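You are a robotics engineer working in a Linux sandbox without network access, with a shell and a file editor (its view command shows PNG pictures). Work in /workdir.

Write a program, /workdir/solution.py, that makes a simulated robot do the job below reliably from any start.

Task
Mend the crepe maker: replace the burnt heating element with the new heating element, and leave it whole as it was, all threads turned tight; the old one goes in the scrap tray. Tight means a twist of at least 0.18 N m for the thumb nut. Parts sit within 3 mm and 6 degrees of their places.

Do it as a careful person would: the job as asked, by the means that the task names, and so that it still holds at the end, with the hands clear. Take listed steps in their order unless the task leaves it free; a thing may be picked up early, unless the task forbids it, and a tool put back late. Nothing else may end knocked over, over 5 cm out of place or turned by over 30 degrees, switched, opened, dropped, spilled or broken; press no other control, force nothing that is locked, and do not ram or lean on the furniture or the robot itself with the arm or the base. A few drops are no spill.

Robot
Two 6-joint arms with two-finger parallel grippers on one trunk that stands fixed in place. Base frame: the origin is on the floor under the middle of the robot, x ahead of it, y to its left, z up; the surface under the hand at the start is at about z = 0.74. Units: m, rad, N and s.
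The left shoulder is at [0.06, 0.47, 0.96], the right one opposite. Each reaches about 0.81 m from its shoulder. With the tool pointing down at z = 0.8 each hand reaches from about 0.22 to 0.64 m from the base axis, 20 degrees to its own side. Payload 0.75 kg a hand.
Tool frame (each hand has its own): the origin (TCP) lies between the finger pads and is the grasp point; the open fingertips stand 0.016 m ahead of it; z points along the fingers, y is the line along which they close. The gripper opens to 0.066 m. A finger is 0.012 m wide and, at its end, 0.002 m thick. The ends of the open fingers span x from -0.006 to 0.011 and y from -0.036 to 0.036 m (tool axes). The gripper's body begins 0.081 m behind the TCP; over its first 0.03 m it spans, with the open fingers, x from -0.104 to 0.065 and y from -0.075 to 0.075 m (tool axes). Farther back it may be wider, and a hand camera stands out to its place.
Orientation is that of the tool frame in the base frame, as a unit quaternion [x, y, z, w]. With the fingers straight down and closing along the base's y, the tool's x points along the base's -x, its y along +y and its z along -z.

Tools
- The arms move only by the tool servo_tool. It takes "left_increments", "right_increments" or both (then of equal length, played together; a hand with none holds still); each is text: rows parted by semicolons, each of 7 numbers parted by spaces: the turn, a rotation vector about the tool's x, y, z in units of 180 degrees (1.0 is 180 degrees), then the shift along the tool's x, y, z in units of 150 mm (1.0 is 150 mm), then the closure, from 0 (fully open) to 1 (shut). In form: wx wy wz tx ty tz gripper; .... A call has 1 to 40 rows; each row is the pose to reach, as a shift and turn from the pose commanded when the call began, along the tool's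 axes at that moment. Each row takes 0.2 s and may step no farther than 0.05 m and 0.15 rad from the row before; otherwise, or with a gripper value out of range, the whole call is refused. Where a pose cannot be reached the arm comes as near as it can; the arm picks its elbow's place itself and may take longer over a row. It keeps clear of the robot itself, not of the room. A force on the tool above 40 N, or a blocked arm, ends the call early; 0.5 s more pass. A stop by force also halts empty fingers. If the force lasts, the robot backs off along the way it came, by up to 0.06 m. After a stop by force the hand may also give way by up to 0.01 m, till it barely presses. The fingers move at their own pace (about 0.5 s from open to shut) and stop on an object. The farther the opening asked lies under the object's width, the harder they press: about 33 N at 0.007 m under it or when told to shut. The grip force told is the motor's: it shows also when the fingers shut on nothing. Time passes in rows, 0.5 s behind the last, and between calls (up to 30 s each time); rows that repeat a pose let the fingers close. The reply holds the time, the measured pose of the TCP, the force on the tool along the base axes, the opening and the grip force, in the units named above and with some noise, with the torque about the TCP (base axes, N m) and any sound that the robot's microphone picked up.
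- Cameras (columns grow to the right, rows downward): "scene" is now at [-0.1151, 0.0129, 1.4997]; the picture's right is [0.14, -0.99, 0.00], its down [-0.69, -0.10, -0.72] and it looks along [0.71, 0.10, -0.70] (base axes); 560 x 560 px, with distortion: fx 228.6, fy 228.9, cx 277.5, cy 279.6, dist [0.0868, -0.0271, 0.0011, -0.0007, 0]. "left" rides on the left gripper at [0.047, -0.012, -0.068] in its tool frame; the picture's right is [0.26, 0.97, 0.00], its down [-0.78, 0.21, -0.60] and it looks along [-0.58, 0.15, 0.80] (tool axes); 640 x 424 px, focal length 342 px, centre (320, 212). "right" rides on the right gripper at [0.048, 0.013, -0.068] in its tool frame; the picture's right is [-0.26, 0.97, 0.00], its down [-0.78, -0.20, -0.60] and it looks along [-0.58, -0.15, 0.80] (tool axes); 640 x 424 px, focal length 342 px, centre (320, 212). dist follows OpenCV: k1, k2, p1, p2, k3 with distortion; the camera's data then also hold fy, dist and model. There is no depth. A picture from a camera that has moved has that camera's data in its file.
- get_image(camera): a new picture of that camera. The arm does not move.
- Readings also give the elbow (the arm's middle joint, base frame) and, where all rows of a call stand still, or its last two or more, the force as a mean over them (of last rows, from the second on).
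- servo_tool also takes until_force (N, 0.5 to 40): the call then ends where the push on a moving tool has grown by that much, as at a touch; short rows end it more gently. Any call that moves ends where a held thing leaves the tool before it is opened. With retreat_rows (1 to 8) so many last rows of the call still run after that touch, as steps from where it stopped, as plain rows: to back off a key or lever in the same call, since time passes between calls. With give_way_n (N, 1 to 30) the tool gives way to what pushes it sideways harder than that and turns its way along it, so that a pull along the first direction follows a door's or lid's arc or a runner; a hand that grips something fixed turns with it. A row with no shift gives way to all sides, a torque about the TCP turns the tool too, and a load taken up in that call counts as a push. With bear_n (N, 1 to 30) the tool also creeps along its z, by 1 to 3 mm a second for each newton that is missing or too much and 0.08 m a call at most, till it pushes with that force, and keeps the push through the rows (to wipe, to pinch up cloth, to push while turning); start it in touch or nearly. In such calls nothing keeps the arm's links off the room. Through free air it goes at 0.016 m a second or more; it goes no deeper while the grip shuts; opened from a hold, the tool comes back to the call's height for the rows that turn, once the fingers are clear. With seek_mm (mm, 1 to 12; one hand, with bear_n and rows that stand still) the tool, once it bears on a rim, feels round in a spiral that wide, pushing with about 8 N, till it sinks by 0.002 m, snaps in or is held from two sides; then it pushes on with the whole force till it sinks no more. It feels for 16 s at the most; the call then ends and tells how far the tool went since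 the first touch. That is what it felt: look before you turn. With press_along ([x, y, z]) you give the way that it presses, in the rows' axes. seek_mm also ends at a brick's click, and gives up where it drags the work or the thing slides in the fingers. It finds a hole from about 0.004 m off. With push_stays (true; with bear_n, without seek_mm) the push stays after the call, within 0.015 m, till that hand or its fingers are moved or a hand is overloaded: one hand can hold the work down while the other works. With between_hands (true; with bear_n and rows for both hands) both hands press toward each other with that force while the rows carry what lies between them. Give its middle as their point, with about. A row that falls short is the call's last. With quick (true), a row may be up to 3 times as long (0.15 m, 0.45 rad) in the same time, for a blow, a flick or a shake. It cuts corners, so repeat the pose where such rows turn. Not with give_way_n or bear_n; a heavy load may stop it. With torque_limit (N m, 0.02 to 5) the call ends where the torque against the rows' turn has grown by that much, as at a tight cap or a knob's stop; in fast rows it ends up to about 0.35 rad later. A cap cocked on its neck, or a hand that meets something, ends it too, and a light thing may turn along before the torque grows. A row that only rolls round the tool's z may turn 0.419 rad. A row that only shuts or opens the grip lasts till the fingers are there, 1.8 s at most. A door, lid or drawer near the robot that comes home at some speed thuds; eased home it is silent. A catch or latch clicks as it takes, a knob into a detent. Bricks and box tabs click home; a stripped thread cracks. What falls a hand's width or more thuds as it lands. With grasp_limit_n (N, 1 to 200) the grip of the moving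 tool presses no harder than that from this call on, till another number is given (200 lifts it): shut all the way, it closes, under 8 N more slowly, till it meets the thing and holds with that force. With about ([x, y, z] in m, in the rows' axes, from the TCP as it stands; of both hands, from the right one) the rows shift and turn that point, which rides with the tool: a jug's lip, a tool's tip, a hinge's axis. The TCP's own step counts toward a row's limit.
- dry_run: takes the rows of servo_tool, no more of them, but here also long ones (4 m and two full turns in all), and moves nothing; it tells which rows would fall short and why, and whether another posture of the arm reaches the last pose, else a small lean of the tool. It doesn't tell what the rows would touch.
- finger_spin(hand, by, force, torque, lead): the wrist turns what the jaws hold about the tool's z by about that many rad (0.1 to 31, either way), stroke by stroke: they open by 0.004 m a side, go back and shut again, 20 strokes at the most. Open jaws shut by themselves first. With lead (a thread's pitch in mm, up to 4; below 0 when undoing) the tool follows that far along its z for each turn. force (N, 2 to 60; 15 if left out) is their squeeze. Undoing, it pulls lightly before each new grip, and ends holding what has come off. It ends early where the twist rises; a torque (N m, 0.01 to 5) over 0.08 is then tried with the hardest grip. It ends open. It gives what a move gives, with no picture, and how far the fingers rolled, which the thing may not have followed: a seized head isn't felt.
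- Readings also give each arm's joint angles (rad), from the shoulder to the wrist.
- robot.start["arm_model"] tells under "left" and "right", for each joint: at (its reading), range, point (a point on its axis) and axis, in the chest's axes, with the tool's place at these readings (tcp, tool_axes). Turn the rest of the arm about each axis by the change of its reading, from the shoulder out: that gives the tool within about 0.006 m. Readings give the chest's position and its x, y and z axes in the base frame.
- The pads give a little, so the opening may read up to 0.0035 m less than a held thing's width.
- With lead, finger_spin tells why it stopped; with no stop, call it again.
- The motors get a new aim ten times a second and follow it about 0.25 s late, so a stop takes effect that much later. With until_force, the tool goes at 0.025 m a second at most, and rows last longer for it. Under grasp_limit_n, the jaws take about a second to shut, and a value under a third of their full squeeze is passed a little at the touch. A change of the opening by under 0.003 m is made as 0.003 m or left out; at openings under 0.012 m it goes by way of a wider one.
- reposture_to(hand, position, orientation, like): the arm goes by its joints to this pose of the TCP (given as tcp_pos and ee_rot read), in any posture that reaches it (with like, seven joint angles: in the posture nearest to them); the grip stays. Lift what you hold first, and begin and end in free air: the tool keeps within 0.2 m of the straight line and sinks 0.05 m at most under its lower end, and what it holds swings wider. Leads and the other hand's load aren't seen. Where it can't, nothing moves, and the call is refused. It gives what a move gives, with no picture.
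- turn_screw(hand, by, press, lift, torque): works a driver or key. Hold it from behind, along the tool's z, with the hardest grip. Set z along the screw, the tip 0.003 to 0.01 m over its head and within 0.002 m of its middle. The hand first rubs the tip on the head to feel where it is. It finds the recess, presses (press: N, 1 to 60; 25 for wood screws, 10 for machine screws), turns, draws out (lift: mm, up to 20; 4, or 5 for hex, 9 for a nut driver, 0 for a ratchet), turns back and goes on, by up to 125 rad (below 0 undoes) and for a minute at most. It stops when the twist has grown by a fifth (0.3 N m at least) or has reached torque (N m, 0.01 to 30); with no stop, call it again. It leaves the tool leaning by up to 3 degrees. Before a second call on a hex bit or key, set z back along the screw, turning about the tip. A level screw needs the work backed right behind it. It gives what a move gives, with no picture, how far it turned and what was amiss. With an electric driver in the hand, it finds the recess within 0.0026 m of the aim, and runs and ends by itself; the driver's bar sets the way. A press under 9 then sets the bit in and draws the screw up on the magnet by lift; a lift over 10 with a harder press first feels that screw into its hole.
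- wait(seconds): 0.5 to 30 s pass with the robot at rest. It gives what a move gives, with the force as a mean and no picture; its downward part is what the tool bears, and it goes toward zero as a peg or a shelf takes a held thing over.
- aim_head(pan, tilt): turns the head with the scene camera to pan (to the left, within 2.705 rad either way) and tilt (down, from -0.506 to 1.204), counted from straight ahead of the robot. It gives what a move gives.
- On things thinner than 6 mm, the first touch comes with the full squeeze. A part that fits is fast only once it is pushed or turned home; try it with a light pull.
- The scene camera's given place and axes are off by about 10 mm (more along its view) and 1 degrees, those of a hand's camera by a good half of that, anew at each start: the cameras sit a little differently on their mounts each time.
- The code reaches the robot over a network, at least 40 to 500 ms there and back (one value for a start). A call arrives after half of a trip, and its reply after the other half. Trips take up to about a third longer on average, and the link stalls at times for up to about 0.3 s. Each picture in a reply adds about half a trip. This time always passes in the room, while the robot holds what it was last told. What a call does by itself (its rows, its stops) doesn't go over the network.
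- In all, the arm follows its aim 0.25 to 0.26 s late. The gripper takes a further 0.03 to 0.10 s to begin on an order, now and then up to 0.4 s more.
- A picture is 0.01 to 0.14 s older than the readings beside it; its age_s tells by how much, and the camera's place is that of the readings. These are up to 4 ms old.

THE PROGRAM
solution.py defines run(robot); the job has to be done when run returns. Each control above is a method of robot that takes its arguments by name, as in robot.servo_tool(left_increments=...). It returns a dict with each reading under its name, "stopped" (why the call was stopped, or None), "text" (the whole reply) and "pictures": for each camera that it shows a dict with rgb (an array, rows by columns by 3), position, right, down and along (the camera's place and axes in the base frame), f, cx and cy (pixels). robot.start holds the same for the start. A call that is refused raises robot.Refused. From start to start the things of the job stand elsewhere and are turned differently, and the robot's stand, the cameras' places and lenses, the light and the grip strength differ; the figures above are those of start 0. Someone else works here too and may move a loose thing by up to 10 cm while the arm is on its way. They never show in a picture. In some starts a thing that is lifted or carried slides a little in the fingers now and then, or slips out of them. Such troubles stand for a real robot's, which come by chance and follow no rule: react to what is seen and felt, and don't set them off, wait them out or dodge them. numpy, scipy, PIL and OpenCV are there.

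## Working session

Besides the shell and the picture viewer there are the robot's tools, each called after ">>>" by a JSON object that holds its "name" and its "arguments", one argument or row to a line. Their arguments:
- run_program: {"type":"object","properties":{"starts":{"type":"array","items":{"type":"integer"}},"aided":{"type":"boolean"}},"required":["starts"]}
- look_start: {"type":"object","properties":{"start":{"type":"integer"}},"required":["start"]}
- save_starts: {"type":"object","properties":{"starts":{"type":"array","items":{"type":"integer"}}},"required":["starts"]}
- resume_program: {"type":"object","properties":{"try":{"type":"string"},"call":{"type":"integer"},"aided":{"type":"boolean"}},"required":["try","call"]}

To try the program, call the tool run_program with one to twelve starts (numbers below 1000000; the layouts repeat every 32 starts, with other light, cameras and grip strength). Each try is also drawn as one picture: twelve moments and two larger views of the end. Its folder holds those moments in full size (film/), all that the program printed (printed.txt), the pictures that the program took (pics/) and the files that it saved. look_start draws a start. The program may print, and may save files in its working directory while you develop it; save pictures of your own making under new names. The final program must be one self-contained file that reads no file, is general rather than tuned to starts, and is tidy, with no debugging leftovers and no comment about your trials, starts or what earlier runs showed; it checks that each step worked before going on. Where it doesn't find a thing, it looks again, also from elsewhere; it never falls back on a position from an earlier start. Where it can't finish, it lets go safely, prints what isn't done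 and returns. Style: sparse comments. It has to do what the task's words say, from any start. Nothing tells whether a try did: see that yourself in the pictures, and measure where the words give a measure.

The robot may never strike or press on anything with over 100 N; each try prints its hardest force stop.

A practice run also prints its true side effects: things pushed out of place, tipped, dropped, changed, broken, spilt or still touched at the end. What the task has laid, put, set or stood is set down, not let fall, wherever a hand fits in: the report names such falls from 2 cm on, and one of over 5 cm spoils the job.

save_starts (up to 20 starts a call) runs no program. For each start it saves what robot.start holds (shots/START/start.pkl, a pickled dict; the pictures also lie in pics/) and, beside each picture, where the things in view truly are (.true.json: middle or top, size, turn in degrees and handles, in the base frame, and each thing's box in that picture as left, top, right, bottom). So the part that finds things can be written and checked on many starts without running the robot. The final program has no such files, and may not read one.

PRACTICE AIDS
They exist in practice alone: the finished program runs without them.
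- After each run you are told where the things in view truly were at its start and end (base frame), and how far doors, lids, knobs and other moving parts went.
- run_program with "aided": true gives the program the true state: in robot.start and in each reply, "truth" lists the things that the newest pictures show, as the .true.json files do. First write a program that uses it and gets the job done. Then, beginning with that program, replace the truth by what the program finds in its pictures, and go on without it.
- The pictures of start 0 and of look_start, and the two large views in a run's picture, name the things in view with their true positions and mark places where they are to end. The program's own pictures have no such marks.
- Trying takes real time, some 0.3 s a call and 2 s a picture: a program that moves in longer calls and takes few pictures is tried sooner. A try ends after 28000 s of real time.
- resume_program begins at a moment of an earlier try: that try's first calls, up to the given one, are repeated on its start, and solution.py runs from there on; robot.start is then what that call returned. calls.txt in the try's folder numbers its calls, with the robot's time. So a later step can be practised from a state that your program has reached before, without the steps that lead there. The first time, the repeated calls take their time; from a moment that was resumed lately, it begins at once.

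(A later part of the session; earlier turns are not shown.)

```bash
cd /workdir/dev; cat src/60_handling.py src/65_nuts.py
```

```text
# ---------------------------------------------------------------- taking and putting

LEANS = (0.4, 0.55, 0.72, 0.1)


class Handling(Looking):
    def attach(self, arm, part, pose):
        arm.load, arm.carried, arm.span = part, inv(arm.camera(arm.q)) @ pose, arm.opening
        part.fitted = False

    def take(self, arm, part, grip, spare=1.0):
        """Grips a part, in its seat or where it lies, at the tool pose grip in the part's frame."""
        self.alone(arm)
        arm.grip = closure(opening_for(max(part.span(grip), 0.018), spare))
        arm.swing(part.pose @ grip @ up(-0.035), CLEAR)
        pic = self.see(arm, need=part.fitted)
        if part.fitted:
            part.pose = self.seat(part)
        if not self.spot(arm, pic, part, *((TRACKED, 18) if part.fitted else (LYING, 40))):
            self.lose(part, 'where it was')
        part.astray = not part.fitted
        arm.approach(part.pose @ grip)
        arm.fingers(0)
        if not arm.holds(part.span(grip)):
            raise Trouble('the fingers missed the %s' % part.name)
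        self.attach(arm, part, part.pose)

    def lift(self, arm, height=0.03):
        arm.line(up(height) @ arm.pose, step=0.012)
        self.see(arm)

    def carry(self, arm, P):
        """Swings the load to the pose P, high enough to pass over the maker."""
        hang = arm.pose[2, 3] - arm.load.shape.cloud(arm.load_pose)[:, 2].min()
        arm.swing(arm.placing(P), max(CLEAR, TABLE + 0.14 + hang))

    def release(self, arm):
        part = arm.load
        part.pose, part.astray, arm.load = arm.load_pose, True, None
        arm.fingers(opening_for(arm.opening))
        arm.line(arm.pose @ up(-0.035))

    def put(self, arm, place):
        part = arm.load
        self.carry(arm, up(0.014) @ place)
        self.see(arm)
        arm.line(arm.placing(up(0.0005) @ place), step=0.006, free=False)
        self.release(arm)
        if tilt_of(place) < 0.01:
            self.spot(arm, arm.look(), part, guess=place)

    def lay(self, arm, places):
        """Puts what a hand holds down at the first of the places that it reaches."""
        grip = inv(arm.load_pose) @ arm.pose
        for spare, place in ((s, P) for s in (0.8, 0.2) for P in places):
            place = self.holdable(arm, arm.load, place, grip, spare)
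            if place is not None:
                return self.put(arm, place)
        raise Trouble('there is no place within reach for the %s' % arm.load.name)

    def let_go(self, *arms):
        """Lowers what the hands hold till it is borne, wherever that is, and opens them."""
        for _ in range(30):
            before = [arm.pose for arm in arms]
            if min(apply(T, PAD)[2] for T in before) < TABLE + 0.008:
                break
            self.rig.play({arm: arm.path([up(-0.008) @ arm.pose]) for arm in arms})
            if any((T - arm.pose)[2, 3] < 0.003 or arm.read('force')[2] > 10 for arm, T in zip(arms, before)):
                break
        self.rig.ease(*arms)
        for arm in arms:
            self.release(arm)

    def pick(self, arm, part, grips, spare):
        """Takes a part from where it lies with the first of the grips that the arm can use."""
        for grip in grips:
            pose = self.holdable(arm, part, part.pose, grip, spare)
            if pose is not None:
                part.pose = pose
                self.take(arm, part, grip, 2 * spare)
                self.lift(arm)
                return True
        return False

    def transfer(self, part, places):
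        """Brings a part to one of the places or, where no grip serves at both ends, a stage nearer."""
        for spare in (1.0, 0.3):
            grips = {arm: [G for G in part.grips if any(self.grips_at(arm, part, P, [G], spare) for P in places)]
                     for arm in self.arms}
            for arm in self.arms:
                if self.pick(arm, part, grips[arm], spare):
                    return self.lay(arm, places)
            for giver, taker in ((a, b) for a in self.arms for b in self.arms if grips[b]):
                if self.hand_over(part, giver, taker, grips[taker], spare):
                    return
        self.resettle(part, self.pinches(part))

    def hand_over(self, part, giver, taker, wanted, spare):
        """Lays a part where the taker can use one of the grips that it wants."""
        usable = self.grips_at(giver, part, part.pose, None, spare)
        near = part.pose[:2, 3] if giver is taker else (self.table.low[0] + 0.13, -0.06)
        yaws = np.array([-90, -120, 180, -150, -60, 150, -30, 90, 120, 0][:10 // len(part.turns) or 1]) * DEG
        gap, overhang = (0.02, 0.0) if spare > 0.5 else (0.01, 0.052 * (part.shape is ELEMENT))
        for P in self.free_places(part.foot, near, yaws, self.footprints(part), gap, overhang, 0.25) if usable else ():
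            grips = self.grips_at(giver, part, P, usable, spare + 0.2)
            if grips and self.grips_at(taker, part, P, wanted, spare + 0.4):
                self.pick(giver, part, grips, spare)
                self.lay(giver, [P])
                return True
        return False

    def stow(self, part):
        """Sees to it that a part lies at its park."""
        for _ in range(4):
            self.ready(part)
            misses = [norm(apply(part.pose @ turn - part.park, part.foot)).max() for turn in part.turns]
            if min(misses) < 0.025:
                return
            self.transfer(part, [part.park])
        raise Trouble('the %s cannot be laid aside' % part.name)

    # parts that have fallen

    def ready(self, part):
        """Finds a part that has gone astray, and sets it upright if it has tumbled."""
        for _ in range(6):
            if part.astray:
                self.search(part)
            if not part.tumbled(part.pose):
                return
            self.resettle(part, self.turnings(part, part.pose), self.pinches(part))
        raise Trouble('the %s cannot be set upright' % part.name)

    def turnings(self, part, pose):
        """Ways to turn a tumbled part a stage toward upright: its pose, the grip, and the attitude to let it go in."""
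        if part is self.bar:
            return [(pose, tf(part.middle) @ rx(-np.pi / 2) @ tips((0, 0, 0), yaw, pitch), rx(0.84))
                    for pitch in (0, 0.3, -0.3, 0.6) for yaw in (0, np.pi)]
        tilt = tilt_of(pose)
        excess = tilt - np.pi / 2 * (tilt > 2)
        leans = [(a, b) for a in LEANS for b in LEANS if -0.1 < excess - a - b < 0.33]
        return [(P, tf(part.middle) @ ry(-tilt) @ T @ up(0.003 * (tilt < 2)), ry(tilt - before - after))
                for before, after in sorted(leans, key=lambda ab: abs(excess - sum(ab))) for P in part.variants(pose)
                for T in (tips((0, 0, 0), 0, -before), tips((0, 0, 0), np.pi, before))]

    def pinches(self, part):
        """Ways to get a part out of a tight place, from any side, and to set it down the same way up."""
        frames = [(P, flat(*apply(P, part.heart), np.arctan2(-x, y)) @ rx(np.arcsin(z)))
                  for P in part.variants(part.pose) for x, y, z in P[:3, :3].T[part.size < 0.05] if abs(z) < 0.55]
        return [(P, inv(P) @ frame @ rx(roll) @ tips((0, 0, 0), yaw, pitch) @ up(0.0025), part.rest(P))
                for roll in (0, 0.3, -0.3) for pitch in (0, 0.35, -0.35, 0.7, -0.7, 1.0)
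                for P, frame in frames for yaw in (0, np.pi)]

    def handy(self, part, pose):
        """Whether a part that lies at this pose can be taken on from there."""
        if not part.tumbled(pose):
            return any(self.grips_at(arm, part, pose) for arm in self.arms)
        return any(self.can(arm, P @ grip, 0.9, self.things(part), opening_for(part.span(grip)))
                   for P, grip, _ in self.turnings(part, pose)[:24] for arm in self.arms)

    def resettle(self, part, *choices):
        """Takes a part in the first of the ways that will do, and sets it down in the open."""
        things, yaws = self.things(part), np.arange(12) * np.pi / 6
        places = list(self.free_places(part.foot, part.centre[:2], yaws, self.footprints(part), 0.02, -0.02, 0.35))[::23]
        for ways, spare, arm in ((w, s, a) for s in (0.7, 0.25) for w in choices for a in self.arms):
            for pose, grip, attitude in ways:
                span, held, rest = part.span(grip), part.grounded(attitude), part.grounded(part.rest(attitude))
                if not self.can(arm, pose @ grip, spare, things, opening_for(max(span, 0.018), spare)):
                    continue
                for P in places:
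                    if self.can(arm, up(MM) @ P @ held @ grip, spare + 0.2, things, opening_for(span)) and self.handy(part, P @ rest):
                        part.pose = pose
                        self.take(arm, part, grip, spare)
                        self.lift(arm)
                        return self.put(arm, up(MM) @ P @ held)
        raise Trouble('the %s is out of reach' % part.name)


# ---------------------------------------------------------------- fitting parts over pins

class Fitting(Handling):
    """holes names, for each arm at work, the point of the load that has to pass over a pin."""

    def borne(self, holes):
        """The pose of a load that is held by one hand or by two."""
        if len(holes) == 1:
            return next(iter(holes)).load_pose
        a, b = (apply(arm.load_pose, holes[arm]) for arm in self.arms)
        x = unit(b - a)
        P = flat(*(a + b) / 2, np.arctan2(x[1], x[0])) @ ry(-np.arcsin(x[2]))
        return P @ tf(-sum(holes.values()) / 2)

    def bring(self, holes, *places, step=0.006, free=True):
        P, way = self.borne(holes), []
        for A, B in zip((P,) + places, places):
            move = twist(inv(A) @ B)
            n = int(max(norm(move[:3]) / step, norm(move[3:]) / 0.05)) + 1
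            way += [blend(A, B, k / n) @ inv(P) for k in range(1, n + 1)]
        self.rig.move({arm: arm.checked([arm.solve(D @ arm.pose) for D in way]) for arm in holes}, free)

    def offset(self, arm, hole):
        """How far a hole of the load is from its place, along the maker's axes."""
        return apply(inv(self.seat(arm.load)) @ arm.load_pose, hole) - hole

    def shoulder_step(self, arm, hole, height):
        """The step of the shoulder alone that lowers a hole to a height over its place."""
        depth = max(0.0, self.offset(arm, hole)[2] - height)
        return np.eye(6)[1] * arm.joint_steps(apply(arm.load_pose, hole), -depth * Z)[1]

    def sink(self, holes, height):
        self.rig.move({arm: arm.nudged(self.shoulder_step(arm, hole, height)) for arm, hole in holes.items()})
        for arm in holes:
            self.see(arm)
        log('sunk', [np.round((self.offset(arm, hole)) * 1e3, 1) for arm, hole in holes.items()], [arm.read('force') for arm in holes])
        return max(self.offset(arm, hole)[2] for arm, hole in holes.items())

    def aim_at(self, holes, mouth, oriented):
        """Hovers just over the pins' tips, and turns the wrists till the shoulders need only sink."""
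        for _ in range(5):
            for arm in holes:
                self.see(arm, need=True)
            misses = {arm: mouth * Z - self.offset(arm, hole) for arm, hole in holes.items()}
            along, steps = np.mean([miss[0] for miss in misses.values()]), {}
            for arm, hole in holes.items():
                shift = self.rig.anchor[:3, :3] @ (along, *misses[arm][1:])
                turn = wrap(yaw_of(self.rig.anchor) - yaw_of(arm.load_pose)) if oriented else None
                step = arm.joint_steps(apply(arm.load_pose, hole), shift, turn)
                step[1] *= 1 + 2 * MM / shift[2] if shift[2] < -3.2 * MM else 0
                steps[arm] = step * (np.abs(step) > [1, 0, 1, 2.2e-3, 2.2e-3, 5e-3])
            log('aim', [np.round(m * 1e3, 1) for m in misses.values()], [np.round(s * 1e3, 1) for s in steps.values()])
            if not np.any(list(steps.values())):
                return
            self.rig.move({arm: arm.nudged(step) for arm, step in steps.items()})

    def feel_round(self, holes, radius, oriented):
        """Circles with the wrists while the load bears on the pins."""
        t = np.arange(1, 19) / 18
        path = np.vstack([np.c_[np.cos(16 * t), np.sin(16 * t), 0 * t, np.sin(11 * t) / 0.09] * (radius * t)[:, None], np.zeros(4)])
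        aims = {}
        for arm, hole in holes.items():
            start, point = arm.joints_of(arm.aim), apply(arm.load_pose, hole)
            steps = [arm.joint_steps(point, p[:3], p[3] if oriented else None) * (0, 0, 0, 1, 1, 1) for p in path]
            aims[arm] = [forward(arm.side, start + step) for step in steps]
        self.rig.move(aims)

    def slip_on(self, holes, mouth, oriented=False, deep=False):
        """Lowers the load till its holes have passed the tips of their pins, at the height mouth over its seat."""
        part = next(iter(holes)).load

        def passes(depth):
            return (self.sink(holes, mouth - depth) < mouth - 0.002
                    and (not deep or self.sink(holes, mouth - 0.011) < mouth - 0.006))

        for attempt in range(4):
            seat = self.seat(part)
            if part.shape is NUT:
                seat = flat(*seat[:3, 3], yaw_of(self.borne(holes)))
            self.bring(holes, up(mouth + 0.008) @ seat, free=attempt == 0)
            self.aim_at(holes, mouth, oriented)
            if passes(0.005):
                return
            self.feel_round(holes, (3 + attempt) * MM, oriented)
            if passes(0.0035):
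                return
        raise Trouble('the %s does not go on' % part.name)

    def offer(self, part, seat, mouth):
        """Carries a part with the left hand to over its pins."""
        arm = self.left
        self.ready(part)
        grips = [G for G in part.upright if self.can(arm, seat @ G, 0.5)]
        if not self.pick(arm, part, grips, 0.3):
            self.stow(part)
            if not self.pick(arm, part, grips, 0.1):
                raise Trouble('the %s is out of reach' % part.name)
        self.carry(arm, up(mouth + 0.02) @ seat)
        self.see(arm, need=True)
        if tilt_of(inv(arm.load_pose) @ arm.pose) < np.pi - 0.12:
            raise Trouble('the %s is askew in the fingers' % part.name)

    def leave_seated(self, arm):
        part = arm.load
        self.rig.ease(arm)
        self.release(arm)
        part.fitted, part.astray = True, False
        self.check_seated(arm, part)

    def check_seated(self, arm, part):
        pic = self.see(arm)
        fit = find(pic, part.shape, self.seat(part), TRACKED * (1, 1, 1, 3, 3, 3), [(HOUSING, self.rig.anchor)])
        P = inv(self.seat(part)) @ pic.pose @ fit.T
        spot = part.spot * (-arm.side, 1, 1)
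        say('seated', part.name, '%.2f' % fit.share, mmdeg(P), np.round((apply(P, spot) - spot) * 1e3, 1))
        if fit.share < 0.55 or np.any(np.abs(apply(P, spot) - spot) > (0.004, 0.004, 0.0028)) or tilt_of(P) > 4 * DEG:
            part.pose = pic.pose @ fit.T
            self.lose(part, 'down in its seat')

    def look_up(self, part):
        """Finds a part that has gone astray, which may have dropped into its seat."""
        if part.astray:
            self.search(part)
            x, y, z = apply(inv(self.seat(part)) @ part.pose, part.middle) - part.middle
            part.fitted = np.hypot(x, y) < 0.005 and abs(z) < (0.017 if part.shape is NUT else 0.003) and tilt_of(part.pose) < 0.15


# ---------------------------------------------------------------- the thumb nuts

ROLL_END = 2.85
PERCH, STUD_TIP = 6 * MM, 14 * MM
ASTRIDE = 0.04
ORIGIN = np.zeros(3)


def rolled(A, angle, shift=0.0):
    n = int(abs(angle) / 0.415) + 1
    return [up(shift * k / n) @ A @ rz(angle * k / n) for k in range(1, n + 1)]


class Nuts(Fitting):
    def over(self, nut, roll, lift=0.0):
        """The left hand upright round a nut, its last joint at roll."""
        T = tips(apply(nut.pose, nut.spot) + lift * Z)
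        return T @ tf(PAD) @ rz(self.left.solve(T)[5] - roll) @ tf(-PAD)

    def straddle(self, nut, roll):
        arm = self.left
        self.alone(arm)
        nut.pose = self.seat(nut)
        arm.grip = closure(ASTRIDE)
        arm.swing(self.over(nut, roll, 0.026), CLEAR)
        pic = self.see(arm)
        if not self.spot(arm, pic, nut, TRACKED * (2, 2, 2, 1, 1, 1), 40, self.seat(nut)):
            self.lose(nut, 'on its stud')
        arm.line(self.over(nut, roll), step=0.012)

    def centre(self, nut, roll):
        """Brings the open fingers round a nut, and tells how far it stands over its seat."""
        arm = self.left
        if abs(arm.q[5] - roll) > 0.5 or arm.opening < ASTRIDE - 0.005:
            arm.fingers(ASTRIDE)
            self.straddle(nut, roll)
        if not self.spot(arm, arm.look(), nut, TRACKED * (1.5, 1.5, 1.5, 1, 1, 1)):
            self.lose(nut, 'on its stud')
        for _ in range(3):
            if np.all(np.abs(apply(inv(arm.pose) @ nut.pose, nut.spot) - PAD) < [0.002, 0.003, 0.002]):
                break
            arm.line(self.over(nut, roll))
        log('risen %.1f' % ((nut.pose - self.seat(nut))[2, 3] * 1e3))
        return (nut.pose - self.seat(nut))[2, 3]

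    def on_axis(self, nut):
        """The command that puts the hand's axis on the nut's."""
        return tf((nut.pose - self.left.pose)[:3, 3] * (1, 1, 0)) @ self.left.read_pose()

    def stroke(self, nut, angle, back=True):
        """Shuts the fingers and turns; then opens them and turns back."""
        A = self.on_axis(nut)
        steps = [0.0, A] + rolled(A, angle, 0.001 if angle < 0 else -0.002)
        nut.pose = up(-angle / (2 * np.pi) * 0.9 * MM) @ nut.pose
        return self.rig.play({self.left: steps + ([ASTRIDE] + rolled(steps[-1], -angle) if back else [])})

    def turn_back(self, angle):
        self.rig.play({self.left: [ASTRIDE] + rolled(self.left.aim, angle)})

    def unscrew(self, nut):
        arm = self.left
        self.straddle(nut, -ROLL_END)
        for count in range(16):
            risen = self.centre(nut, -ROLL_END)
            nearly = count >= 6 or (risen > 5.5 * MM and count > 0)
            if not self.stroke(nut, -2 * ROLL_END, back=not nearly) or not nearly:
                continue
            if arm.holds(nut.width):
                arm.line(up(0.007) @ arm.pose, free=False)
                say('lift', count, arm.read('force'))
                if arm.read('force')[2] > -9:
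                    self.attach(arm, nut, tf(apply(arm.pose, PAD) - nut.spot))
                    return self.lift(arm)
                self.rig.ease(arm)
            self.turn_back(2 * ROLL_END)
        raise Trouble('the %s does not come off' % nut.name)

    def perch(self, nut):
        """Sets a nut on its stud, the camera looking across the maker."""
        arm, inward = self.left, -np.sign(nut.seat[0, 3])
        self.offer(nut, self.seat(nut) @ rz(np.pi / 2 - 0.8 * inward if inward else 0.8), STUD_TIP)
        self.slip_on({arm: ORIGIN}, STUD_TIP)
        self.sink({arm: ORIGIN}, PERCH - MM)
        nut.pose, nut.fitted, nut.astray, arm.load = tf(arm.load_pose[:3, 3]), True, False, None
        self.rig.ease(arm)
        self.turn_back(arm.q[5] - ROLL_END)

    def wind(self, nut):
        """A slow stroke; where it meets resistance, twists on as hard as the grip allows and tells the torque."""
        arm, A = self.left, self.on_axis(nut)
        self.rig.play({arm: [0.0, A]})
        turns = [up(-0.001) @ A @ rz(2 * ROLL_END * k / 30) for k in range(1, 31)]
        if self.rig.play({arm: turns}, torque_limit=0.12):
            self.turn_back(-2 * ROLL_END)
            return 0.0
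        torque = 0.0
        while torque < 0.45 and arm.holds(nut.width) and len(turns) > 26 and arm.q[5] > -ROLL_END:
            self.rig.play({arm: [arm.aim @ rz(0.05)]})
            torque, turns = max(torque, arm.read('wrist_torque')[2]), turns[1:]
        self.turn_back(arm.q[5] - ROLL_END)
        return torque

    def tighten(self, nut):
        torque = 0.0
        for count in range(16):
            risen = self.centre(nut, ROLL_END)
            friction = min(abs(self.left.read('wrist_torque')[2]), 0.14) if count else 0.14
            if torque > friction + 0.22 and risen < 1.2 * MM:
                say('tight', nut.name, count, torque, friction, '%.1f' % (risen * 1e3))
                return self.left.line(up(0.035) @ self.left.pose)
            if risen > 1.5 * MM and count < 7:
                self.stroke(nut, 2 * ROLL_END)
            else:
                torque = self.wind(nut)
        raise Trouble('the %s does not get tight' % nut.name)
```

```bash
cd /workdir/dev; cat src/70_job.py src/90_run.py; cat build.sh buildd.sh devdrop.py
```

```text
# ---------------------------------------------------------------- the job

EAR = 0.13
PLUG_MOUTH, BAR_MOUTHS, PLATE_MOUTH = 11 * MM, (23.5 * MM, 11.5 * MM), 19.5 * MM
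OVER_STUDS = 0.07


def ears(M):
    return apply(M, [(-EAR, 0, 0), (EAR, 0, 0)])


def towed(M, g, goal):
    """The poses that the maker takes while its ear on the side g is drawn straight to goal."""
    ear, tail, way = apply(M, (g * EAR, 0, 0)), apply(M, (-g * 0.2, 0, 0)), []
    for p in np.linspace(ear, goal, int(norm(goal - ear) / 0.012) + 2)[1:]:
        ahead = unit(p - tail)
        tail = p - (0.2 + EAR) * ahead
        way.append(flat(*(p - EAR * ahead), np.arctan2(g * ahead[1], g * ahead[0])))
    return way


class Job(Nuts):
    def prepare(self):
        for arm in self.arms:
            arm.grip = 0.0
        self.rig.move({arm: arm.route(down((0.36, 0.42 * arm.side, 0.97))) for arm in self.arms}, free=True)
        for arm in self.arms:
            for x, y in ((0.3, 0.3), (0.34, 0.55), (0.25, 0.45)):
                if arm.find_mount():
                    break
                arm.swing(down((x, y * arm.side, 0.97), 0.6 * arm.side))
        self.find_maker()
        self.home = self.rig.anchor
        self.survey(self.new, self.tray)

    # sliding the maker

    def tow_plan(self, goal):
        """Which hand is to take which ear, how, and where to draw it, to bring the maker nearer to goal."""
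        M = self.rig.anchor
        room = self.room_beside(self.footprints()[1:])
        least = min(room[cells(apply(P, MAKER_FOOT))].min() for P in (M, goal))
        misses = dict(zip((-1, 1), ears(goal) - ears(M)))
        for share, g in ((s, g) for s in (1, 0.7, 0.4) for g in sorted(misses, key=lambda g: -norm(misses[g]))):
            end = apply(M, (g * EAR, 0, 0)) + share * misses[g]
            way = towed(M, g, end)
            foot = np.array([apply(P, MAKER_FOOT) for P in way])
            if (norm(share * misses[g]) < 0.014 or room[cells(foot)].min() < min(least - 0.004, 0.008)
                    or not self.table.over(foot, 0.05).all()):
                continue
            for pitch, arm in ((p, arm) for p in np.arange(0, 0.65, 0.1) for arm in self.arms):
                grip = tips((g * EAR, 0, 0.106), np.pi * (arm.side < 0), pitch) @ up(0.007)
                if all(arm.reaches(P @ grip, raised(P @ grip), spare=0.7) for P in (M, way[-1])):
                    return arm, g, grip, end
        return None

    def tow(self, arm, g, grip, end):
        self.alone(arm)
        arm.grip = closure(0.056)
        arm.swing(self.rig.anchor @ grip @ up(-0.045), CLEAR)
        self.see(arm, need=True)
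        M = self.rig.anchor
        arm.approach(M @ grip)
        arm.fingers(0)
        if not arm.holds(0.0355):
            raise Trouble('the fingers missed the ear of the plate')
        way = [up(0.002) @ P @ grip for P in towed(M, g, end)]
        if self.rig.play({arm: arm.path(way)}):
            short = (way[-1] - arm.pose)[:3, 3] * (1, 1, 0)
            self.rig.play({arm: [tf(short * t) @ arm.aim for t in (0.4, 0.8, 1.1)]})
        say('tow', arm.name, g, '%.0f' % (tilt_of(grip) / DEG), np.round((way[-1] - arm.pose)[:3, 3] * 1e3), arm.read('force'), arm.opening)
        self.rig.ease(arm)
        arm.fingers(0.056)
        self.rig.set_anchor(towed(M, g, np.r_[apply(arm.pose, PAD)[:2], TABLE])[-1])
        arm.line(arm.pose @ up(-0.045))
        if not (self.face(arm, apply(self.rig.anchor, (0.06 * g, 0, 0.1)), 0.27) and self.see(arm, moved=True).maker_seen):
            self.find_maker()

    def slide(self, goal, good_enough):
        for _ in range(7):
            log('slide', mmdeg(self.rig.anchor), mmdeg(goal))
            if good_enough():
                return True
            plan = self.tow_plan(goal)
            if plan is None:
                return False
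            self.tow(*plan)
        return good_enough()

    def draw_near(self):
        """Slides the maker to where the left hand reaches all of it from above and both hands reach its handles."""
        if not self.workable(self.rig.anchor, 0.8):
            bench = self.bench()
            if bench is None:
                raise Trouble('there is no room to work on the maker')
            self.slide(bench, lambda: norm(ears(bench) - ears(self.rig.anchor)).max() < 0.06 and self.workable(self.rig.anchor, 0.8))
            self.survey()
        self.plan_parks()
        for distance, turn in ((0.3, 0.0), (0.2, 0.5)):
            if self.face(self.right, apply(self.rig.anchor, (0.1, 0, 0.1)), distance, turn):
                self.see(self.right)

    def slide_back(self):
        near = lambda limit: norm(ears(self.home) - ears(self.rig.anchor)).max() < limit
        if not self.slide(self.home, lambda: near(0.025)) and not near(0.05):
            raise Trouble('the maker is not back where it stood')

    def plan_parks(self):
        parks = next(filter(None, (self.parks(self.rig.anchor, spare) for spare in (1.0, 0.7, 0.4))), None)
        if parks is None:
            raise Trouble('there is no room to lay the parts aside')
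        for part, place in parks.items():
            part.park = place
        log('parks', {p.name: mmdeg(P)[[0, 1, 5]].tolist() for p, P in parks.items()})

    # the plate

    @property
    def holes(self):
        return {arm: np.array([-arm.side * EAR, 0, 0.031]) for arm in self.arms}

    def handle_grips(self, other_end):
        """For each hand, how it can hold the plate both where it is and at the other end, or None."""
        plate = self.plate
        if plate.astray:
            self.search(plate)
        if plate.fitted:
            plate.pose = self.seat(plate)
        plate.pose = plate.pose @ rz(np.pi * (plate.pose[1, 0] > 0))
        options = {arm: [self.handle_grip(arm, plate.pose, other_end, spare=s) for s in (1.0, 0.6, 0.2)] for arm in self.arms}
        return {arm: next((G for G in options[arm] if G is not None), None) for arm in self.arms[::-1]}

    def drag_plate(self):
        """Slides the plate over the table to its park, with whichever hand reaches it."""
        plate = self.plate
        for arm, grip in self.handle_grips(plate.park).items():
            if grip is not None:
                self.take(arm, plate, grip)
                over = up(max(0.0, plate.pose[2, 3] - TABLE) + MM) @ plate.park
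                arm.line(arm.placing(over), step=0.01)
                return self.let_go(arm)
        raise Trouble('the plate is out of reach')

    def take_plate(self, other_end):
        """Takes the plate by both handles, each hand after its own look."""
        plate, seen = self.plate, {}
        if any(grip is None for grip in self.handle_grips(other_end).values()) and not plate.fitted:
            self.drag_plate()
        for arm, grip in self.handle_grips(other_end).items():
            if grip is None:
                raise Trouble('a handle of the plate is out of reach')
            arm.grip = 0.0
            arm.swing(plate.pose @ grip @ up(-0.07), CLEAR)
            for back in (0.025, 0.0):
                pic = self.see(arm, need=plate.fitted)
                if plate.fitted:
                    plate.pose = self.seat(plate)
                elif not self.spot(arm, pic, plate, reach=40):
                    self.lose(plate, 'where it was')
                arm.line(plate.pose @ grip @ up(-back), step=0.012)
            arm.settle(plate.pose @ grip)
            seen[arm] = plate.pose
        self.rig.play({arm: [0.0] for arm in self.arms})
        if not all(arm.holds(plate.width) for arm in self.arms):
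            raise Trouble('the fingers missed a handle of the plate')
        for arm in self.arms:
            self.attach(arm, plate, seen[arm])

    def carry_plate(self, place, hover):
        """Lifts the plate over the studs, carries it and brings it down to hover over a place."""
        P, top = self.borne(self.holes), self.seat(self.plate)[2, 3] + OVER_STUDS
        if P[2, 3] < top - 0.01:
            self.bring(self.holes, up(0.022) @ P)
        for Q, step in ((flat(*P[:2, 3], top, yaw_of(P)), 0.018), (flat(*place[:2, 3], top, yaw_of(place)), 0.022),
                        (up(hover) @ place, 0.018)):
            self.bring(self.holes, Q, step=step)
            for arm in self.arms:
                self.see(arm)
            log('plate', mmdeg(self.borne(self.holes)), [arm.read('force') for arm in self.arms])

    def leave_plate(self, place):
        self.bring(self.holes, up(-0.002) @ place, free=False)
        self.plate.pose = self.borne(self.holes)
        log('plate down', mmdeg(inv(place) @ self.plate.pose), [arm.read('force') for arm in self.arms])
        self.rig.ease(*self.arms)
        for arm in self.arms:
            arm.load = None
        self.rig.play({arm: [OPEN] for arm in self.arms})
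        self.rig.move({arm: arm.path([arm.pose @ up(-0.04)]) for arm in self.arms}, free=True)

    def park_plate(self):
        plate = self.plate
        self.carry_plate(plate.park, 0.014)
        self.leave_plate(plate.park)
        plate.astray = not self.spot(self.left, self.left.look(), plate)

    def plate_off(self):
        self.take_plate(self.plate.park)
        self.park_plate()

    def plate_on(self):
        plate = self.plate
        self.take_plate(self.seat(plate))
        self.carry_plate(self.seat(plate), PLATE_MOUTH + 0.022)
        self.slip_on(self.holes, PLATE_MOUTH, deep=True)
        self.leave_plate(self.seat(plate))
        plate.fitted, plate.astray = True, False
        for arm in self.arms:
            self.check_seated(arm, plate)

    # the inside

    def remove(self, part):
        """Takes a part out of the maker and lays it aside."""
        arm = self.left
        self.look_up(part)
        if part.fitted:
            if part.shape is NUT:
                self.unscrew(part)
            else:
                part.pose = self.seat(part)
                self.take(arm, part, part.grips[0])
                if part is self.old:
                    self.unplug()
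                arm.line(up(0.03) @ arm.pose, step=0.008, free=False)
                self.lift(arm, 0.02)
            self.lay(arm, [part.park])
        self.stow(part)

    def unplug(self):
        arm, P = self.left, self.left.pose
        for force in (12, 20, 28, 36, 44, 52):
            self.rig.move({arm: [blend(arm.aim, arm.pressing(P, force * Z), t) for t in (0.5, 1)]})
            say('pull', force, arm.read('force'), np.round((arm.pose - P)[:3, 3] * 1e3, 1))
            if (arm.pose - P)[2, 3] > 0.005:
                return
        raise Trouble('the burnt element does not come out')

    def plug_in(self):
        arm, new = self.left, self.new
        self.offer(new, self.seat(new), PLUG_MOUTH + 0.01)
        self.slip_on({arm: new.spot}, PLUG_MOUTH, oriented=True)
        P = arm.placing(self.seat(new))
        for force in (8, 16, 24, 30, 35):
            self.rig.play({arm: [blend(arm.aim, arm.pressing(P, -force * Z), t) for t in (0.33, 0.66, 1)]})
            self.see(arm)
            say('push', force, arm.read('force'), np.round(self.offset(arm, new.spot) * 1e3, 1), extra(self.rig.now))
            if force > 20 and self.offset(arm, new.spot)[2] < MM:
                return self.leave_seated(arm)
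        raise Trouble('the new element does not go home')

    def bar_on(self):
        arm, bar = self.left, self.bar
        self.offer(bar, self.seat(bar), BAR_MOUTHS[0])
        for mouth in BAR_MOUTHS:
            self.slip_on({arm: ORIGIN}, mouth, oriented=True)
        self.bring({arm: ORIGIN}, up(-MM) @ self.seat(bar), free=False)
        self.leave_seated(arm)

    def screw_on(self, nut):
        self.look_up(nut)
        if not nut.fitted:
            self.perch(nut)
        self.tighten(nut)

    def tray_places(self):
        """Poses of an element that lies flat in the tray, those nearest to its middle first."""
        shifts = sorted(((x, y, 0.004) for x in (0, -0.012, 0.012) for y in (0, -0.012, 0.012)), key=lambda s: norm(np.array(s)))
        return [self.tray.pose @ tf(shift) @ rz(yaw) @ tf((0, 0.006, 0)) for shift in shifts for yaw in np.arange(24) * np.pi / 12]

    def scrap(self):
        for _ in range(5):
            self.search(self.tray)
            self.ready(self.old)
            inside = apply(inv(self.tray.pose) @ self.old.pose, np.vstack([hoops(76), patch(20, -88, -62)]))
            say('in tray', np.abs(inside).max(0))
            if np.all(np.abs(inside) < (0.109, 0.109, 0.016)):
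                return
            self.transfer(self.old, self.tray_places())
        raise Trouble('the burnt element does not lie inside the tray')

    def steps(self):
        left, right, inner = self.nuts
        return [('find the maker and the parts', self.prepare),
                ('draw the maker within reach', self.draw_near),
                ('lay the new element ready', lambda: self.stow(self.new)),
                ('take the left thumb nut off', lambda: self.remove(left)),
                ('take the right thumb nut off', lambda: self.remove(right)),
                ('lift the plate off', self.plate_off),
                ('take the inner thumb nut off', lambda: self.remove(inner)),
                ('take the clamp bar off', lambda: self.remove(self.bar)),
                ('pull the burnt element out', lambda: self.remove(self.old)),
                ('plug the new element in', self.plug_in),
                ('put the clamp bar back', self.bar_on),
                ('screw the inner thumb nut tight', lambda: self.screw_on(inner)),
                ('put the plate back', self.plate_on),
                ('screw the left thumb nut tight', lambda: self.screw_on(left)),
                ('screw the right thumb nut tight', lambda: self.screw_on(right)),
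                ('lay the burnt element in the scrap tray', self.scrap),
                ('slide the maker back', self.slide_back)]

    # mishaps

    def set_down(self, arms):
        """Puts what the hands hold down at its park or, failing that, where it is."""
        part = arms[0].load
        try:
            if len(arms) == 2:
                return self.park_plate()
            if part is not self.plate:
                if arms[0].pose[2, 3] < CLEAR - 0.03:
                    self.lift(arms[0])
                spare = self.free_places(part.foot, arms[0].pose[:2, 3], np.arange(6) * np.pi / 3, self.footprints(), 0.015)
                return self.lay(arms[0], [part.park] + list(spare)[:300:3])
        except Trouble as trouble:
            print(trouble)
        if any(arm.load for arm in arms):
            self.let_go(*(arm for arm in arms if arm.load))

    def clear_hands(self):
        """Stops pressing, sets down what is held, and lifts the hands clear."""
        self.rig.ease(*self.arms)
        for arm in self.arms:
            if not arm.load and arm.grip == 1 and arm.opening > 0.004:
                arm.fingers(arm.opening + 0.014)
            if not arm.load and arm.pose[2, 3] < CLEAR - 0.01:
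                back = arm.pose @ up(-0.03 * arm.reaches(arm.pose @ up(-0.03)))
                self.rig.play({arm: arm.path([back, arm.above(back, CLEAR)])})
        holders = [arm for arm in self.arms if arm.load]
        if holders:
            self.set_down(holders)

    def recover(self):
        self.clear_hands()
        if self.maker_missed:
            self.find_maker()
            if self.plate.fitted and self.old.fitted:
                self.draw_near()

    def retire(self):
        self.clear_hands()
        self.rest(*self.arms)


def run(robot):
    job = Job(robot)

    def attempt(name, step, tries):
        for count in range(tries):
            try:
                if count:
                    job.recover()
                step()
                return True
            except (Trouble, robot.Refused) as trouble:
                print('%s: %s' % (name, trouble))
        return False

    steps = job.steps()
    while steps and attempt(*steps[0], tries=6):
        steps.pop(0)
    undone = [name for name, _ in steps]
    if not attempt('take the hands away', job.retire, tries=3):
        undone.append('take the hands away')
    print('Not done: ' + '; '.join(undone) if undone else 'Done.')
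#!/bin/bash
# usage: build.sh LAST TRIES [RESUME]   e.g. build.sh 99 3 "('020',5)"
cd /workdir/dev
( cat src/[0-8]*.py devhead.py; sed "s/@LAST@/$1/; s/@TRIES@/$2/; s/@RESUME@/${3:-None}/" devrun.py ) > ../solution.py
python3 -m py_compile ../solution.py
#!/bin/bash
# usage: buildd.sh CHANCE PLATE SEED [RESUME]
cd /workdir/dev
( cat src/[0-8]*.py devhead.py; sed "s/@CHANCE@/$1/; s/@PLATE@/$2/; s/@SEED@/$3/" devdrop.py; sed "s/@LAST@/${5:-99}/; s/@TRIES@/6/; s/@RESUME@/${4:-None}/" devrun.py ) > ../solution.py
python3 -m py_compile ../solution.py


# deliberate drops, to practise the recovery
RNG = np.random.default_rng([START, @SEED@]); DROPPED = []
def fumble(rig, paths, loser, k):
    rows = {}
    for arm, path in paths.items():
        path = (path + path[-1:] * 6)[:k + 3]; loose = closure(arm.span + 0.005) if arm is loser else 1.0
        rows[arm.name + '_increments'] = arm.rows([(T, 1.0) for T in path[:k]] + [(T, loose) for T in path[k:]] + [(path[-1], 1.0)] * 3)
    say('!! FUMBLE', loser.load.name, loser.name, k); DROPPED.append(loser.load.name)
    rig.call('servo_tool', **rows)
    for arm in paths: arm.aim = arm.read_pose()
    loser.check_load()
_carry = Handling.carry
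def carry(self, arm, P):
    if RNG.random() < @CHANCE@ and arm.load.name not in DROPPED and norm((P - arm.load_pose)[:3, 3]) > 0.08:
        hang = arm.pose[2, 3] - arm.load.shape.cloud(arm.load_pose)[:, 2].min()
        path = arm.route(arm.placing(P), max(CLEAR, TABLE + 0.14 + hang))
        fumble(self.rig, {arm: path}, arm, min(33, int(RNG.random() ** 1.3 * len(path) * 0.8)))
    _carry(self, arm, P)
Handling.carry = carry
_bring = Fitting.bring
def bring(self, holes, *places, step=0.006, free=True):
    if len(holes) == 2 and step > 0.015 and 'plate' not in DROPPED and RNG.random() < @PLATE@:
        move = self.rig.move
        def hook(aims, free):
            self.rig.move = move
            fumble(self.rig, aims, self.arms[RNG.integers(2)], min(33, int(RNG.random() * len(aims[self.left]))))
        self.rig.move = hook
        _bring(self, holes, *places, step=step, free=free)
    _bring(self, holes, *places, step=step, free=free)
Fitting.bring = bring
```

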